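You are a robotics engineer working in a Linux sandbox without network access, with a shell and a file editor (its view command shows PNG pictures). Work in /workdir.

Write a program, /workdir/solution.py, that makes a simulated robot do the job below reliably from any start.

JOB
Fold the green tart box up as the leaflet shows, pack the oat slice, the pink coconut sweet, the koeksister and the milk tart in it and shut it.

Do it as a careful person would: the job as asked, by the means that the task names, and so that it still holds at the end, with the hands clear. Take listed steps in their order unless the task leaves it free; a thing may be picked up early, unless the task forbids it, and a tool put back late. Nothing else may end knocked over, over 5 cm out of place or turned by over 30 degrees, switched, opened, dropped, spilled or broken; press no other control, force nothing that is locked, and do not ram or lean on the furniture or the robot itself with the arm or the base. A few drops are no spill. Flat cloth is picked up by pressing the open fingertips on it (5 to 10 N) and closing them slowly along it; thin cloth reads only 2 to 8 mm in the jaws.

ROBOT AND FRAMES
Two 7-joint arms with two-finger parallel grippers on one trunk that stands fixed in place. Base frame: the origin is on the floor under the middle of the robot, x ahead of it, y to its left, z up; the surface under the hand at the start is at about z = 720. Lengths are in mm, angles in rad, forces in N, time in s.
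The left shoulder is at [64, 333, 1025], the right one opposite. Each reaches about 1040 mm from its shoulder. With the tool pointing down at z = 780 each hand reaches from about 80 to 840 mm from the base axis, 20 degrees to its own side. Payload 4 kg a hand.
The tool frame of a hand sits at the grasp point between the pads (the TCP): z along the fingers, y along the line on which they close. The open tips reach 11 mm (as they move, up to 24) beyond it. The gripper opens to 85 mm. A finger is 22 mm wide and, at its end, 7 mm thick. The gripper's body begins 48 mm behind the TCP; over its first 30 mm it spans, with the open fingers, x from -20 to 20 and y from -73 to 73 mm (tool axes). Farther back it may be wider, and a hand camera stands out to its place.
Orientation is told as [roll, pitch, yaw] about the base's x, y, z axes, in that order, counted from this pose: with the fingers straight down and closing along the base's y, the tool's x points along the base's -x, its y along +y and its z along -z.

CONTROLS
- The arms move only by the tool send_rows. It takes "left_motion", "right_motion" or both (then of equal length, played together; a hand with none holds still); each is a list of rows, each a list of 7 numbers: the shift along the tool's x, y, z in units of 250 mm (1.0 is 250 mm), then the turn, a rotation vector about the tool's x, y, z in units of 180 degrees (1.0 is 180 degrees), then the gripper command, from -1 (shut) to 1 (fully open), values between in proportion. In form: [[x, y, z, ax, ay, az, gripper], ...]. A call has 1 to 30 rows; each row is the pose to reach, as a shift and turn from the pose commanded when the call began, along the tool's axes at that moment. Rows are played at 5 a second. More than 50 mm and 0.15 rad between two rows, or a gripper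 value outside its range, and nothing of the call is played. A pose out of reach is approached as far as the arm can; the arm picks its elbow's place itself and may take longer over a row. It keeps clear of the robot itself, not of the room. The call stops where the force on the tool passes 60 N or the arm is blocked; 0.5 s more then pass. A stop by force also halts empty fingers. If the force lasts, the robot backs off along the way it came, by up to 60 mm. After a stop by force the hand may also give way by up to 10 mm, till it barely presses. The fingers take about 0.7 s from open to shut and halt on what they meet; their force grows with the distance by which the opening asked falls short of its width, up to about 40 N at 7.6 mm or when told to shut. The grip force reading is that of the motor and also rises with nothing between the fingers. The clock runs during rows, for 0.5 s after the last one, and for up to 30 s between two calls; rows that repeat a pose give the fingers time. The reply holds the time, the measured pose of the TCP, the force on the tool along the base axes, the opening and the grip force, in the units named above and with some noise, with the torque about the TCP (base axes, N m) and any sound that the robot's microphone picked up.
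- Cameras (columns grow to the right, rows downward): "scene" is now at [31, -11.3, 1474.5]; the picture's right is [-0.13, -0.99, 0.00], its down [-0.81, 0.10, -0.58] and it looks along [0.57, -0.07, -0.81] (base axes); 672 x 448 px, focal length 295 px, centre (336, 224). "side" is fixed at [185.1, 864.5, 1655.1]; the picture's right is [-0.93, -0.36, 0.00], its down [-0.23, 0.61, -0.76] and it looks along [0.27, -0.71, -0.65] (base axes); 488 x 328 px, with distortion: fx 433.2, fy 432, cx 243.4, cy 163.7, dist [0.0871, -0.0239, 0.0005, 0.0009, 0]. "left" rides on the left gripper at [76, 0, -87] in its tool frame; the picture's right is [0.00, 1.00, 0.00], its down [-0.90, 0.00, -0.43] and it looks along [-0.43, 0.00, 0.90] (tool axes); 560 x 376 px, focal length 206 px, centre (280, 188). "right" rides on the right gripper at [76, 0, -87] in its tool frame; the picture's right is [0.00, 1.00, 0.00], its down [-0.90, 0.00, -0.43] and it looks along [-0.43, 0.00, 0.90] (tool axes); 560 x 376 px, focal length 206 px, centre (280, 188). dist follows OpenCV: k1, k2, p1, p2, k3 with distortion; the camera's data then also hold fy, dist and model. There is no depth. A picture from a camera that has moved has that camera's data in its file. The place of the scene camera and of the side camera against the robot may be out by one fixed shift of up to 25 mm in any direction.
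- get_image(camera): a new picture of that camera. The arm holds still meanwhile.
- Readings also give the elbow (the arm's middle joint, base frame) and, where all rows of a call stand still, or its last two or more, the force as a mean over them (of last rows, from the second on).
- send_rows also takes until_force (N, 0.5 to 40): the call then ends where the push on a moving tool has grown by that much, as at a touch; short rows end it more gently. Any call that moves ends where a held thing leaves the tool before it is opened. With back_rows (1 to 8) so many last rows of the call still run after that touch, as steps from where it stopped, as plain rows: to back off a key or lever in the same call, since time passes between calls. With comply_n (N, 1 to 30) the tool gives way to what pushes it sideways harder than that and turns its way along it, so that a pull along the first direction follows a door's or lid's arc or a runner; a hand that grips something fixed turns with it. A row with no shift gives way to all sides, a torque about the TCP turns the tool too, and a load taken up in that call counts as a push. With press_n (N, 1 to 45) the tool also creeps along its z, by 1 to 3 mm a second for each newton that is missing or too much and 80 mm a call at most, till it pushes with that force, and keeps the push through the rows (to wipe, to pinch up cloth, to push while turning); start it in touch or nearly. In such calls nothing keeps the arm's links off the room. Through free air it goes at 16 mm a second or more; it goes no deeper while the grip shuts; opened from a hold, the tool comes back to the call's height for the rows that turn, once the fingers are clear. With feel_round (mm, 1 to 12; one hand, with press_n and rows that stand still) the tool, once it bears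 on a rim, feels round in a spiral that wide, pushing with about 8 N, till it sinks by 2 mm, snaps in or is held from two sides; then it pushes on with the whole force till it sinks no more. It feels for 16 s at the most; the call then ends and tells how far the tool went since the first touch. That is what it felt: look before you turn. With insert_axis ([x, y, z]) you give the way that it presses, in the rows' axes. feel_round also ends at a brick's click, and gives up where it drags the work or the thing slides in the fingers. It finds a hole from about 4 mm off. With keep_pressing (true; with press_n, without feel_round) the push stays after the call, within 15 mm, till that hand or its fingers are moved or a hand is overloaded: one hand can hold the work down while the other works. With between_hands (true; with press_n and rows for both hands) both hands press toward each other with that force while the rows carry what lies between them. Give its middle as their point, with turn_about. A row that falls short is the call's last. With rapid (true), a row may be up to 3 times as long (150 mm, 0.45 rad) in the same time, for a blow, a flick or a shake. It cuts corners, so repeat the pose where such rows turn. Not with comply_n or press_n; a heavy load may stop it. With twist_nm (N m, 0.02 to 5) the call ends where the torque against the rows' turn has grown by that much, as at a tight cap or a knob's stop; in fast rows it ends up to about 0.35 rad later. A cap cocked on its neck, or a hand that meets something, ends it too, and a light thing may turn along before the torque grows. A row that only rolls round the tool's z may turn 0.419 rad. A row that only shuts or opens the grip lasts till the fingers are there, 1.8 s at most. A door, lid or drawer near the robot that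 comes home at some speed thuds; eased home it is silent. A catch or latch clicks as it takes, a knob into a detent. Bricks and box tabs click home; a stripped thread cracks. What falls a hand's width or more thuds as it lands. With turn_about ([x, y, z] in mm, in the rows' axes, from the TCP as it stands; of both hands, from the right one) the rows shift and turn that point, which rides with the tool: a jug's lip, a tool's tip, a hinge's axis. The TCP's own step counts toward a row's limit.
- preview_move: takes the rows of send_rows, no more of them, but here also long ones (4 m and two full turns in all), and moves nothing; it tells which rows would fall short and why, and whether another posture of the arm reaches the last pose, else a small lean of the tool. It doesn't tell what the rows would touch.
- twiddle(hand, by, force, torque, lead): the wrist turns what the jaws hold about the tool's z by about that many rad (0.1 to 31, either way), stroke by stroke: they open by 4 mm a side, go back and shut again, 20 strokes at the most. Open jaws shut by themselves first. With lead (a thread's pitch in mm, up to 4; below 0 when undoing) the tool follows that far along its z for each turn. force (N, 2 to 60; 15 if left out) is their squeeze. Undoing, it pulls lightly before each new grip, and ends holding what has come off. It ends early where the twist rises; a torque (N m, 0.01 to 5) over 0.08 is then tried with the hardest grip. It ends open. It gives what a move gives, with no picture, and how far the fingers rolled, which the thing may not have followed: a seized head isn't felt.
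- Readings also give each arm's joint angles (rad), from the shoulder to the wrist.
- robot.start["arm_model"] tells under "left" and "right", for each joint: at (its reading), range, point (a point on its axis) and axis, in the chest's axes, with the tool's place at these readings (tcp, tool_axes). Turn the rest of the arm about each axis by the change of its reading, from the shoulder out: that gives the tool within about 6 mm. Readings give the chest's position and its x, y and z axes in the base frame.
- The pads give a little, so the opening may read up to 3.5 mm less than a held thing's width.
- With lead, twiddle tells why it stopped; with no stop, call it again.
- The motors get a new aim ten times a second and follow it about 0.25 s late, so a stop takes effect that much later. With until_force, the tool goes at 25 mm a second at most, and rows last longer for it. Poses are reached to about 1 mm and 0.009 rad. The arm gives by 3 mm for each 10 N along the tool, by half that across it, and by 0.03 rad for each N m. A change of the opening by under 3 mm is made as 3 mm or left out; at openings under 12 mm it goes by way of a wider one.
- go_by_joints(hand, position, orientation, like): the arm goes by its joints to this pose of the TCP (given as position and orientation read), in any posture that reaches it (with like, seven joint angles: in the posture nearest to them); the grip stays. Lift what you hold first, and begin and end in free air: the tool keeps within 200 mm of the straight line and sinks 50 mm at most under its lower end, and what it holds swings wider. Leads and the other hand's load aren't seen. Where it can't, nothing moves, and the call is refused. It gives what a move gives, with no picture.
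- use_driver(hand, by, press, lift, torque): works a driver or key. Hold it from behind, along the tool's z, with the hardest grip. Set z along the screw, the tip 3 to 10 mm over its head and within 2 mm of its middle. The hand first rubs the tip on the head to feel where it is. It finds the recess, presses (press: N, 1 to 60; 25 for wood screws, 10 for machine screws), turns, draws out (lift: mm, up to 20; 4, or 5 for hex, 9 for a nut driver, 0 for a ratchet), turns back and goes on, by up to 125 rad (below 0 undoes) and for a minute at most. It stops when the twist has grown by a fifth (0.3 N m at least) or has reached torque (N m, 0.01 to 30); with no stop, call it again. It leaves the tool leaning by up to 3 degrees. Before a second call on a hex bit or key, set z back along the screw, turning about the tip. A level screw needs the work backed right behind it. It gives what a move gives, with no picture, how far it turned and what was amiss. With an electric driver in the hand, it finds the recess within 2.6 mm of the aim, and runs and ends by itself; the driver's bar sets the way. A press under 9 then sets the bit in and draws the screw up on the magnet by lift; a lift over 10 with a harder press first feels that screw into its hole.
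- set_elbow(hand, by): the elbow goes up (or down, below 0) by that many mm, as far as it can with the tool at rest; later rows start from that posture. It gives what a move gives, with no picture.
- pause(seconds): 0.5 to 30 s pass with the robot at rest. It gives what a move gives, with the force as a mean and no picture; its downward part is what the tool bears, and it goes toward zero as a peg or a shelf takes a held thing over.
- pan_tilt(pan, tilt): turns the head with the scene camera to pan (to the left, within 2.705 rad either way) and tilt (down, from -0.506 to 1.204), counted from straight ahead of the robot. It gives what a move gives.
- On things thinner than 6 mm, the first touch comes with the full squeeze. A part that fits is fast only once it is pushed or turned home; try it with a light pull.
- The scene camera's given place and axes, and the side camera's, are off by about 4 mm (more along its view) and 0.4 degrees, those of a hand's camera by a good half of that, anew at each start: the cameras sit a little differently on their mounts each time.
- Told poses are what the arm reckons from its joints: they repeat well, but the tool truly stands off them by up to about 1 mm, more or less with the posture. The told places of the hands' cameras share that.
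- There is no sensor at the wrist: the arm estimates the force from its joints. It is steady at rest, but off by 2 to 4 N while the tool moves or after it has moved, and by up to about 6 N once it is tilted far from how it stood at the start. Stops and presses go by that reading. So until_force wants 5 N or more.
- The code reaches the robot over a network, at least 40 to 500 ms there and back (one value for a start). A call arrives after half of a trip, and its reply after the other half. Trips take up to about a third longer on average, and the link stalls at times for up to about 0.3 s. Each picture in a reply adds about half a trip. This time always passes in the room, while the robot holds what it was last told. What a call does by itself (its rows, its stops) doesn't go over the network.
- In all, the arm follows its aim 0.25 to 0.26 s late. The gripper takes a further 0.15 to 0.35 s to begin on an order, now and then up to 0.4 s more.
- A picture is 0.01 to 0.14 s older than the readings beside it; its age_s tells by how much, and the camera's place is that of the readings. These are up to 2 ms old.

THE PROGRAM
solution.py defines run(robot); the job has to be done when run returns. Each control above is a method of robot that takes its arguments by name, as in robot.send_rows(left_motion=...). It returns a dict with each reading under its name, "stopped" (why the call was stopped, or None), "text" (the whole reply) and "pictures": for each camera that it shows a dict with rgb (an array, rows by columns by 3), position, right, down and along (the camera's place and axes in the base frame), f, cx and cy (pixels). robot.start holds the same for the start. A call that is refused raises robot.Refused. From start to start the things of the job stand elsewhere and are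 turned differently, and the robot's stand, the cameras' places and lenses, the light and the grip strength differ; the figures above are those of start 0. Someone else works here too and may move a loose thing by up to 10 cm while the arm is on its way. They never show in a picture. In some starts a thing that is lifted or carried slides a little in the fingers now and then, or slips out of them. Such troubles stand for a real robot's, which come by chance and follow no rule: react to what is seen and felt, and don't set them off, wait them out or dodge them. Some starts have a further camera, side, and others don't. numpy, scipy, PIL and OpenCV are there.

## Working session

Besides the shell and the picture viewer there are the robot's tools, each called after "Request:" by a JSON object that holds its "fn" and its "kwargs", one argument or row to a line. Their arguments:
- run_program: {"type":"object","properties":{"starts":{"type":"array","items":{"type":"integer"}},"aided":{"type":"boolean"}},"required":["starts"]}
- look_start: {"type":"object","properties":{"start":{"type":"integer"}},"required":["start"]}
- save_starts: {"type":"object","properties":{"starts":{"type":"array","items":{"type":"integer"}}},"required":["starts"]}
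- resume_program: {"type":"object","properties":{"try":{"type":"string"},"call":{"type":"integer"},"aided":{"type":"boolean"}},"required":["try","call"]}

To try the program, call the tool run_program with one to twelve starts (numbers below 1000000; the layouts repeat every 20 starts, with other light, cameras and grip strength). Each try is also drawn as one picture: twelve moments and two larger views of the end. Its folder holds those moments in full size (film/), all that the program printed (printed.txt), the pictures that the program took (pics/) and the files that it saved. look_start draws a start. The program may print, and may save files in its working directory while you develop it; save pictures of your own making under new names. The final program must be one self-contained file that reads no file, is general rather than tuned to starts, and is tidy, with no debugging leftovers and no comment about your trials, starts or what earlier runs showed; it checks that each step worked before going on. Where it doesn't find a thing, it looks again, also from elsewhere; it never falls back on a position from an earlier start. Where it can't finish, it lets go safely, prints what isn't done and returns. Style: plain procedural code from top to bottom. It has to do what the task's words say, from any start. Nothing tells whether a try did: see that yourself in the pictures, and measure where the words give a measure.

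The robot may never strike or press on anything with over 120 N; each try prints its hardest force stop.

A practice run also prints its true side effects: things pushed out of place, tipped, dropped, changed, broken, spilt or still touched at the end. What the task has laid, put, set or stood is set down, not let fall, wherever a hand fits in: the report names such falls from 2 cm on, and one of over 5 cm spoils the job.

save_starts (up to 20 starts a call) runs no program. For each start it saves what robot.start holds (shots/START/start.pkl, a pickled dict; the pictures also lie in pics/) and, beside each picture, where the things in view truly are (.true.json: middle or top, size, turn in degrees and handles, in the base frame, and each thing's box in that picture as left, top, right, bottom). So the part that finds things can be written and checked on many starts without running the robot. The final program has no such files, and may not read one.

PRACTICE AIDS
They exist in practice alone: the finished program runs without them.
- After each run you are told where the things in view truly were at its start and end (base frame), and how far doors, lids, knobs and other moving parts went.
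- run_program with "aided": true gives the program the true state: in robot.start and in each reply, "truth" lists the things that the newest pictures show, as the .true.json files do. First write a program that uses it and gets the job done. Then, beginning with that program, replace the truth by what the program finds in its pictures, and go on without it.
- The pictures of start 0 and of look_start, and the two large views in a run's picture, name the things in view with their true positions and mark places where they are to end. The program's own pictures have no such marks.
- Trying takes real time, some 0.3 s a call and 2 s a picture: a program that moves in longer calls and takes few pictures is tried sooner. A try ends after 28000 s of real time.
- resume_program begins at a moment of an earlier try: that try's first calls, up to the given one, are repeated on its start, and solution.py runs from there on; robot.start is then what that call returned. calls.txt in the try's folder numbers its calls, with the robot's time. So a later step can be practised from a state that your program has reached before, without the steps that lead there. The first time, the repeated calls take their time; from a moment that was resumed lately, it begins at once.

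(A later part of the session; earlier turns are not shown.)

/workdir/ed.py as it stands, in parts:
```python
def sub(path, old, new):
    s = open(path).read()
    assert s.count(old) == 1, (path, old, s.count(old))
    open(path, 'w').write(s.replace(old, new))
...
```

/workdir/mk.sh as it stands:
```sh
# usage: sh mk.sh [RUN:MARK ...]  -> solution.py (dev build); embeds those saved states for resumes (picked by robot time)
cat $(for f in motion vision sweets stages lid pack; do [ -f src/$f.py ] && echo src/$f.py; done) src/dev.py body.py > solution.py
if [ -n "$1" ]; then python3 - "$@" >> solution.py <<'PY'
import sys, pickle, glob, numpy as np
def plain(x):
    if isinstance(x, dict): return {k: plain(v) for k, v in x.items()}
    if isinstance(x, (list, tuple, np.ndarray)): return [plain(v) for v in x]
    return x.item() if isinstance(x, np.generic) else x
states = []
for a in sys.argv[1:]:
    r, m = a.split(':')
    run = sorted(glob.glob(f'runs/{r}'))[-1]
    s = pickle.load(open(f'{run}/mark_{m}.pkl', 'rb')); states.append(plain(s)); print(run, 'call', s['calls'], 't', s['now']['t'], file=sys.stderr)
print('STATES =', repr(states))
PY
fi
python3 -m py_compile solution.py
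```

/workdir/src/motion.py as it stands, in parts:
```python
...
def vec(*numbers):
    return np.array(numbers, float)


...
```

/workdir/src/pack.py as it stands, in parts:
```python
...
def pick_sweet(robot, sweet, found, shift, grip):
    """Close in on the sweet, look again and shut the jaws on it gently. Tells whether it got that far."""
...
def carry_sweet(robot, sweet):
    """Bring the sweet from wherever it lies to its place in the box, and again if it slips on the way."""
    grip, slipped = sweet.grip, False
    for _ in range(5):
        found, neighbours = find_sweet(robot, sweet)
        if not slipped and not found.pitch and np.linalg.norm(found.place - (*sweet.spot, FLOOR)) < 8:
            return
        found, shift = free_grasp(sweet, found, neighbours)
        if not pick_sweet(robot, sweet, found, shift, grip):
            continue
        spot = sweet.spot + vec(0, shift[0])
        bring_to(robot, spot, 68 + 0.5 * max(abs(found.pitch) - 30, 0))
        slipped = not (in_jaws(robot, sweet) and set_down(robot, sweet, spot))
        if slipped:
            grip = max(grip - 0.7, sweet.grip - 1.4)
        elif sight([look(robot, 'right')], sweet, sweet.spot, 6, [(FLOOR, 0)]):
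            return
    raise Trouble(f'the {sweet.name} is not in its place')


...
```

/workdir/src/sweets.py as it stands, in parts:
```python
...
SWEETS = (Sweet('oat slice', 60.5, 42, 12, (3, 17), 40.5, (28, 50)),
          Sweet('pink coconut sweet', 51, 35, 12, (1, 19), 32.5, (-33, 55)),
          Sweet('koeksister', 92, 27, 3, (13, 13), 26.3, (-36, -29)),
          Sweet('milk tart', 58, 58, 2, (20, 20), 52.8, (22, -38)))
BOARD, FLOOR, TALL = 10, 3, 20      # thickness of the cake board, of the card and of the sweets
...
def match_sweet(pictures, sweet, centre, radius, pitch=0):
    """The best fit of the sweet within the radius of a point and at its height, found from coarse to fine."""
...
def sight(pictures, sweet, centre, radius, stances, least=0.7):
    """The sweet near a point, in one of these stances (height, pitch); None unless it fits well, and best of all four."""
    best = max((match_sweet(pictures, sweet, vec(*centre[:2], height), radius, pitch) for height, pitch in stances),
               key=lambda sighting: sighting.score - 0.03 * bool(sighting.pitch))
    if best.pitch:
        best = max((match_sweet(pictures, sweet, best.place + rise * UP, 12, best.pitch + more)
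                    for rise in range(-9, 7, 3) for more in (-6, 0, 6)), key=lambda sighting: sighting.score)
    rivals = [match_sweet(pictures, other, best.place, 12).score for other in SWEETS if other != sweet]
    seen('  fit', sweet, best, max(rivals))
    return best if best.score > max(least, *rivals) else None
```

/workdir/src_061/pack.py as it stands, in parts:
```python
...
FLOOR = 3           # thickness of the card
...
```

```bash
cd /workdir && cat src/lid.py src/dev.py; cat body_drop.py; cat ed.py; cat pl.sh; ls runs | tail -40
```

```text
# ---------------------------------------------------------------- leaflet steps 6 and 7: back wall, wings and flap

def lid_point(back, lid, s, off=0, u=0):
    """The point s along the lid and off its inner face, for these angles of the back wall and the lid."""
    slope = back + lid
    return vec(u, 96.5 + 51.5 * cos(back) + s * cos(slope) - off * sin(slope),
               1.5 + 51.5 * sin(back) + s * sin(slope) + off * cos(slope))


def along_lid(slope):
    """Tool axes that point down a panel which rises at this slope toward the box's back."""
    return tool(180, 90 - slope, V)


def behind_lid(back, lid, s, slope, gap=0, off=0):
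    """The pose that lays the back of the fingers against the lid's outer face."""
    return at(lid_point(back, lid, s, -1.5 - off), along_lid(slope), gap, y=gap / 2 + 7)


def look_at_lid(robot, most=30, **creases):
    """Measure the back wall, the lid, which is folded by that many degrees at most, and any further creases."""
    park(robot, 'left')
    inspect(robot, {'back': range(0, 70, 8), 'lid': range(0, most + 1, 6)} | creases)


def pinching():
    return 1.5 < now['left_gripper_width'] < 7


def grip_front(robot):
    """Hold the box by its front wall, and slide it back to where it lay."""
    def fingers(gap):
        return at((0, -93, 22), tool(0, 35, -U), gap)

    travel(robot, 'right', fingers(36), 100)
    go(robot, 'right', [fingers(gap) for gap in (20, 10, 6, 6, 6, 6, 6)])
    if not 6.5 < now['right_gripper_width'] < 14:
        raise Trouble('the front wall is not between the fingers')
    box.update(home)
    go(robot, 'right', [fingers(6)], 3)


def raise_back(robot):
    """Lift the lid by the flap's edge, get a finger under it, pinch the flap and stand the back wall up by it."""
    def edge(lid, push, lean=3.5, deeper=0, up=0, gap=85):
        axes = tool(180, lean, V)
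        return pad_at(lid_point(0, lid, 226 - push, -1.5) + up * UP + deeper * axes[:, 2], axes, gap, V)

    def pinch(back, lid, gap=0, s=200):
        return at(lid_point(back, lid, s), along_lid(back + lid), gap)

    travel(robot, 'left', edge(0, -7, up=10))
    go(robot, 'left', [edge(0, -7, up=-3.5), edge(0, 0, up=-3.5), edge(0, 9, up=-3)], 2.5)
    go(robot, 'left', [edge(lid, 9, up=-3) for lid in (2, 6, 12, 18, 24, 30, 36, 40)], 5)
    go(robot, 'left', [edge(40, -10, up=-3), edge(25, -25, 20), edge(3, -25, 40)], 10)
    go(robot, 'left', [edge(3, -5, 45), edge(3, 14, 45), edge(15, 0, 48, 22)], 5)
    go(robot, 'left', [edge(25, 0, 50, 24, gap=50), edge(38, 0, 52, 26, gap=20), pinch(0, 38, 10)]
       + [pinch(0, 38)] * 4, 8)
    st('pinched')
    if not pinching():
        raise Trouble('the flap is not between the fingers')
    go(robot, 'left', [pinch(back, 38 - 0.3 * back, s=200 + min(back / 10, 6)) for back in np.linspace(0, 92, 12)], 12)
    wait(robot, 10)
    st('up')
    go(robot, 'left', [pinch(back, 12, s=204) for back in np.linspace(90, 40, 5)] + [pinch(40, 12, 60, 204)] * 5
       + [pinch(40, 12, 60, 260)], 20)


def bend_wing(robot, su):
    """Pinch a wing at its outer end and roll it nearly flat onto the lid, so that it springs back to square."""
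    name, back, lid = SIDES[su] + ' wing', box['back'], box['lid']
    along = vec(0, cos(back + lid), sin(back + lid))

    def pinch(angle, gap=0, clear=0):
        tilt = 20 if su < 0 else np.interp(angle, (78, 100), (0, 35))
        out = su * cos(angle) * U + sin(angle) * np.cross(U, along)
        pivot = turn(np.cross(along, out), tilt)
        point = lid_point(back, lid, 156, u=su * 87) + 36.5 * out + pivot @ (2.5 * out - (7 - clear) * along)
        return at(point, pivot @ tool(180 - su * angle, 90 - back - lid, V), gap)

    start = box[name] if box[name] > 12 else 0
    go(robot, 'left', [pinch(start, 70, 85)])
    go(robot, 'left', [pinch(start, gap) for gap in (70, 50, 30, 10, 0, 0, 0)], 15)
    if not pinching():
        raise Trouble(f'the {name} is not between the fingers')
    go(robot, 'left', [pinch(angle) for angle in np.linspace(start, 158, 20)[1:]], 10)
    wait(robot, 8)
    st('wing')
    go(robot, 'left', [pinch(angle) for angle in np.linspace(150, 100, 7)] + [pinch(100, 20)] * 4
       + [pinch(100, 20, 90)], 15)
    box['flap'] = -18
    look_at_lid(robot, **{name: range(0, 100, 13)})
    if box[name] < 82:
        raise Trouble(f'the {name} does not stay folded')


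def bend_flap(robot):
    back, lid = box['back'], box['lid']

    def pinch(angle, gap=0, r=18):
        give = max(angle - 65, 0) / 47
        slope = back + lid + angle - 8 * give
        point = lid_point(back - 6 * give, lid - 2 * give, 183) + r * vec(0, cos(slope), sin(slope))
        return at(point, along_lid(slope), gap)

    go(robot, 'left', [pinch(0, 70, 100)])
    go(robot, 'left', [pinch(0, gap) for gap in (70, 50, 30, 10, 0, 0, 0)], 15)
    go(robot, 'left', [pinch(angle) for angle in np.linspace(0, 112, 14)[1:]], 12)
    wait(robot, 8)
    st('over')
    held = pinching()
    go(robot, 'left', [pinch(angle) for angle in np.linspace(112, 65, 8)[1:]] + [pinch(65, 40)] * 5
       + [pinch(65, 40, 70)], 12)
    go(robot, 'left', [shifted(aim['left'], 60 * V + 30 * UP)._replace(axes=tool(180))])
    if not held:
        raise Trouble('the flap has slipped out of the fingers')
    box['flap'] = 65
    look_at_lid(robot)


def stand_lid(robot):
    """Push the back wall upright from behind for a while, so that the lid then stands steeply by itself."""
    back, lid = box['back'], box['lid']
    slope = back + lid - 28
    go(robot, 'left', [behind_lid(back, lid, 290, 70, off=10), behind_lid(back, lid, 240, slope + 10, off=30),
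                       behind_lid(back, lid, 190, slope, off=22), behind_lid(back, lid, 75, slope, off=12)], 25)
    go(robot, 'left', [behind_lid(*(vec(back, lid, 75, slope) * (1 - k) + vec(93, 20, 83, 60) * k))
                       for k in np.linspace(0, 1, 10)], 6)
    go(robot, 'left', [behind_lid(93, 32, 86, 62)], 3)
    wait(robot, 10)
    st('stood')
    go(robot, 'left', [behind_lid(93 - 55 * k, 32 - 18 * k, 86, 62 - 42 * k) for k in np.linspace(0, 1, 6)]
       + [behind_lid(38, 14, 86, 20, off=15), behind_lid(38, 14, 240, 30, off=30)], 15)


def fold_lid(robot):
    look_at_lid(robot)
    grip_front(robot)
    inspect(robot)
    if box['back'] < 20:
        raise_back(robot)
        look_at_lid(robot)
        if box['back'] < 20:
            raise Trouble('the back wall does not rise')
    mark('back')
    for su, side in SIDES.items():
        if box[side + ' wing'] < 82:
            bend_wing(robot, su)
    if box['flap'] < 50:
        bend_flap(robot)
    stand_lid(robot)
    release_front(robot)
    park(robot, 'right')
    look_at_lid(robot)
    if box['back'] + box['lid'] > 80:
        raise Trouble('the lid hangs over the box')


# ---------------------------------------------------------------- dev only
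import pickle
np.set_printoptions(suppress=True, precision=1, linewidth=200)
KEYS = []
_note = note
CALLS = [0]
def note(reply):
    CALLS[0] += 1
    if CALLS[0] > 1500: raise SystemExit('watchdog')
    ex = [l for l in reply['text'].split('\n') if not l.startswith(('t:', 'left_', 'right_', 'chest', 'head', 'left joints', 'right joints')) and 'as much as was asked' not in l and 'so far' not in l and not l.endswith('can: row 1')]
    if 'pictures' in reply and reply['pictures']: ex = []
    if ex: print(f"  ! #{CALLS[0]}", ' / '.join(ex).replace('; the commanded pose is now the measured one', '').replace('out of reach, approached as far as the arm can', 'OOR')[:160])
    if reply.get('right_elbow', (0, 0))[1] < -385: print('  ELBOW', CALLS[0], reply['right_elbow'])
    return _note(reply)
def truth(name):
    for o in now.get('truth', []):
        if o['name'] == name: return o
ABBR = {'near side': 'ls', 'far side': 'rs', 'near front ear': 'lfe', 'near back ear': 'lbe', 'far front ear': 'rfe', 'far back ear': 'rbe', 'front': 'fw', 'ridge': 'wt', 'inner': 'iw', 'back': 'bw', 'lid': 'l', 'near wing': 'llw', 'far wing': 'rlw', 'flap': 'lf'}
def tangles():
    return {''.join(w[0] for w in o['name'].split()[3:]): o['now'] for o in now.get('truth', []) if 'now' in o and 'tart box' in o['name']}
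def ang(keys=None):
    return ' '.join(f'{k}={v:.0f}' for k, v in sorted(tangles().items()) if (k in keys if keys else abs(v) > 1.5))
QUIET = [False]
def st(tag='', hands=HANDS):
    if QUIET[0]: return
    s = tag
    for h in hands:
        m = measured(h); t = turn(UP, -box['yaw']) @ (m.place + m.axes[:, 2]*reach(m.gap) - vec(box['x'], box['y'], box['z']))
        if t[2] > 170 and abs(m.gap - 85) < 1: continue
        s += f" | {h[0]} " + ','.join(f'{x:.0f}' for x in t) + ' F' + ','.join(f'{x:.0f}' for x in now[h+'_contact_force']) + (f" w{now[h+'_gripper_width']}" if now[h+'_gripper_width'] > 0.5 else '')
    o = truth('green tart box')
    print(f"#{CALLS[0]}", s, ang(KEYS), f"B{o['centre'][0]:.0f},{o['centre'][1]:.0f},{o['yaw']:.0f}" if o else '')
def look(robot, camera):
    rep = note(robot.get_image(camera=camera)); pic = rep['pictures'][camera]
    pickle.dump(dict(pic, truth=rep.get('truth'), box=dict(box)), open(f'p{CALLS[0]:03d}_{camera}.pkl', 'wb'))
    return prepare(pic, camera)
def snap(robot, cam, name):
    pic = look(robot, cam); cv2.imwrite(name + '.png', pic['rgb'][:, :, ::-1]); return pic
def report(names=()):
    o = truth('green tart box'); t = tangles()
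    print(f"#{CALLS[0]} seen n{AGREE[0]} {box['x']:.1f},{box['y']:.1f},{box['yaw']:.1f}", f"({o['centre'][0]:.0f},{o['centre'][1]:.0f},{o['yaw']:.0f})" if o else '', *(f"{ABBR[n]} {box[n]:.0f}({t.get(ABBR[n], float('nan')):.0f})" for n in names))
_inspect = inspect
def inspect(robot, creases={}):
    r = _inspect(robot, creases)
    if creases or not QUIET[0]: report(creases)
    return r
def seen(tag, sweet, s, rival):
    o = truth(sweet.name)
    if s.score < 0.45 and not o: return
    print(f'#{CALLS[0]} {tag} {sweet.name[:4]} {s.score:.2f}/{rival:.2f} {s.place} y{s.yaw:.0f} p{s.pitch}', f"true {in_box(vec(*o['centre'])) - (0, 0, o['size'][2] / 2)} t{o['tilt']}" if o else '')
def mark(name, step=None):
    pickle.dump(dict(**({'step': step} if step else {}), calls=CALLS[0], aim={h: tuple(aim[h]) for h in HANDS}, box=dict(box), home=dict(home), heard=list(heard), now={k: v for k, v in now.items() if k not in ('pictures', 'truth')}), open(f'mark_{name}.pkl', 'wb'))
    print(f'== {name} #{CALLS[0]} t{now["t"]:.0f}')
def restore(robot, state):
    now.update(state['now']); now.update(robot.start); CALLS[0] = state['calls']; box.update(state['box']); home.update(state.get('home', dict(x=600, y=-29, yaw=0))); heard[:] = state['heard']
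    for h in HANDS: aim[h] = Pose(np.array(state['aim'][h][0]), np.array(state['aim'][h][1]), state['aim'][h][2])
def pick_state(robot):
    return min(STATES, key=lambda s: abs(s['now']['t'] - robot.start['t']))
import io, sys
LOG = io.StringIO(); SHOW = ('TROUBLE', 'SUM', 'Setback', 'Not done', 'The ')
_run, _attempt, _fit, STEP = run, attempt, fit, [0]
def fit(*a, **k):
    n = _fit(*a, **k); AGREE[0] = n; return n
AGREE = [0]
def attempt(robot, step, arguments):
    STEP[0] += 1
    if STEP[0] == 1:
        CALLS[0] = 0
        if 'STATES' in globals(): state = pick_state(robot); restore(robot, state); FIRST[0] = state.get('step', globals().get('FROM'))
    if STEP[0] <= FIRST[0] or STEP[0] > globals().get('LAST', 99): return True
    KEYS[:] = {'fold_front': 'fw wt iw ls rs', 'fold_lid': 'bw l llw rlw lf', 'shut_lid': 'bw l llw rlw lf ls rs'}.get(step.__name__, 'none').split()
    r = _attempt(robot, step, arguments); mark(f's{STEP[0]}', STEP[0]); return r
FIRST = [0]
def run(robot):
    OUT = sys.stdout; sys.stdout = LOG
    try:
        if 'body' in globals(): restore(robot, pick_state(robot)); body(robot)
        else: _run(robot)
    except Trouble as e:
        print('TROUBLE', e); st('at trouble')
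    finally:
        sys.stdout = OUT; open('log.txt', 'w').write(LOG.getvalue())
        print(*[l[:150] for l in LOG.getvalue().split('\n') if any(k in l[:10] for k in SHOW) or 'body' in globals()][:60], sep='\n')

_go = go
def go(robot, hand, poses, step=40):
    if hand == 'right' and step == 25 and len(poses) == 3 and DROPS and poses[0].gap < 60:
        name = min(SWEETS, key=lambda s: abs(s.grip - poses[0].gap)).name[:4].strip()
        if name in DROPS:
            a, b = (in_box(p.place)[1] for p in poses[1:])
            mid = between(*poses[1:], (DROPS.pop(name) - a) / (b - a))
            _go(robot, hand, [*poses[:2], mid] + [mid._replace(gap=mid.gap + 8)] * 4 + [mid, poses[2]], step)
            print('DROPPED', name)
            return
    _go(robot, hand, poses, step)
def sub(path, old, new):
    s = open(path).read()
    assert s.count(old) == 1, (path, old, s.count(old))
    open(path, 'w').write(s.replace(old, new))
def swap(path, first, following, new):
    s = open(path).read()
    a = s.index(first); b = s.index(following, a) if following else len(s)
    open(path, 'w').write(s[:a] + new + s[b:])
M, Vi, W, S, L, P, D = (f'src/{n}.py' for n in 'motion vision sweets stages lid pack dev'.split())
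grep -v "fit.* 0\.[0-6][0-9]/" $1/log.txt | awk '/^== s/{k=substr($2,2)+0} {print}' | sed -E 's/ +/ /g; s/\. / /g; s/\[ /[/g' | cut -c1-115
068_start12
068_start13
068_start14
068_start15
068_start16
068_start18
068_start19
068_start20
068_start3
069_start15
070_start15
071_start15
072_start15
073_start15
074_start15
075_start15
076_start15
077_start15
078_start15
079_start1
079_start14
079_start15
079_start2
079_start4
079_start6
079_start7
079_start9
080_start2
080_start6
081_start1
081_start2
081_start6
081_start9
082_start6
083_start1
083_start15
083_start2
083_start4
083_start6
083_start9
```

```bash
cd /workdir && python3 - <<'E'
from ed import *
sub(W, "(13, 13), 26.3,", "(13, 13), 28.1,")
sub(W, "(20, 20), 52.8,", "(20, 20), 53.2,")
sub(W, """    rivals = [match_sweet(pictures, other, best.place, 12).score for other in SWEETS if other != sweet]
""", """    levels = (0, FLOOR, BOARD) if best.pitch else best.place[2:]
    rivals = [match_sweet(pictures, other, vec(*best.place[:2], level), 20 if best.pitch else 12).score
              for other in SWEETS if other != sweet for level in levels]
""")
sub(P, """    grip, slipped = sweet.grip, False
    for _ in range(5):""", """    slips, slipped = 0, False
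    for _ in range(6):""")
sub(P, """        if not pick_sweet(robot, sweet, found, shift, grip):
""", """        if not pick_sweet(robot, sweet, found, shift, sweet.grip - 0.7 * (slips > 1)):
""")
sub(P, """            grip = max(grip - 0.7, sweet.grip - 1.4)
""", """            slips += 1
""")
E
: > body.py; sh mk.sh 068_start15:s7; grep -n "pack_sweet\|aim\['right'\].gap <= sweet.grip" src/pack.py
```

```text
150:def pack_sweet(robot, sweet):
156:        if aim['right'].gap <= sweet.grip:      # it may still be in the jaws, which must not open high up
258:             *((f'pack the {sweet.name}', pack_sweet, sweet) for sweet in SWEETS),runs/068_start15 call 266 t 707.9
```

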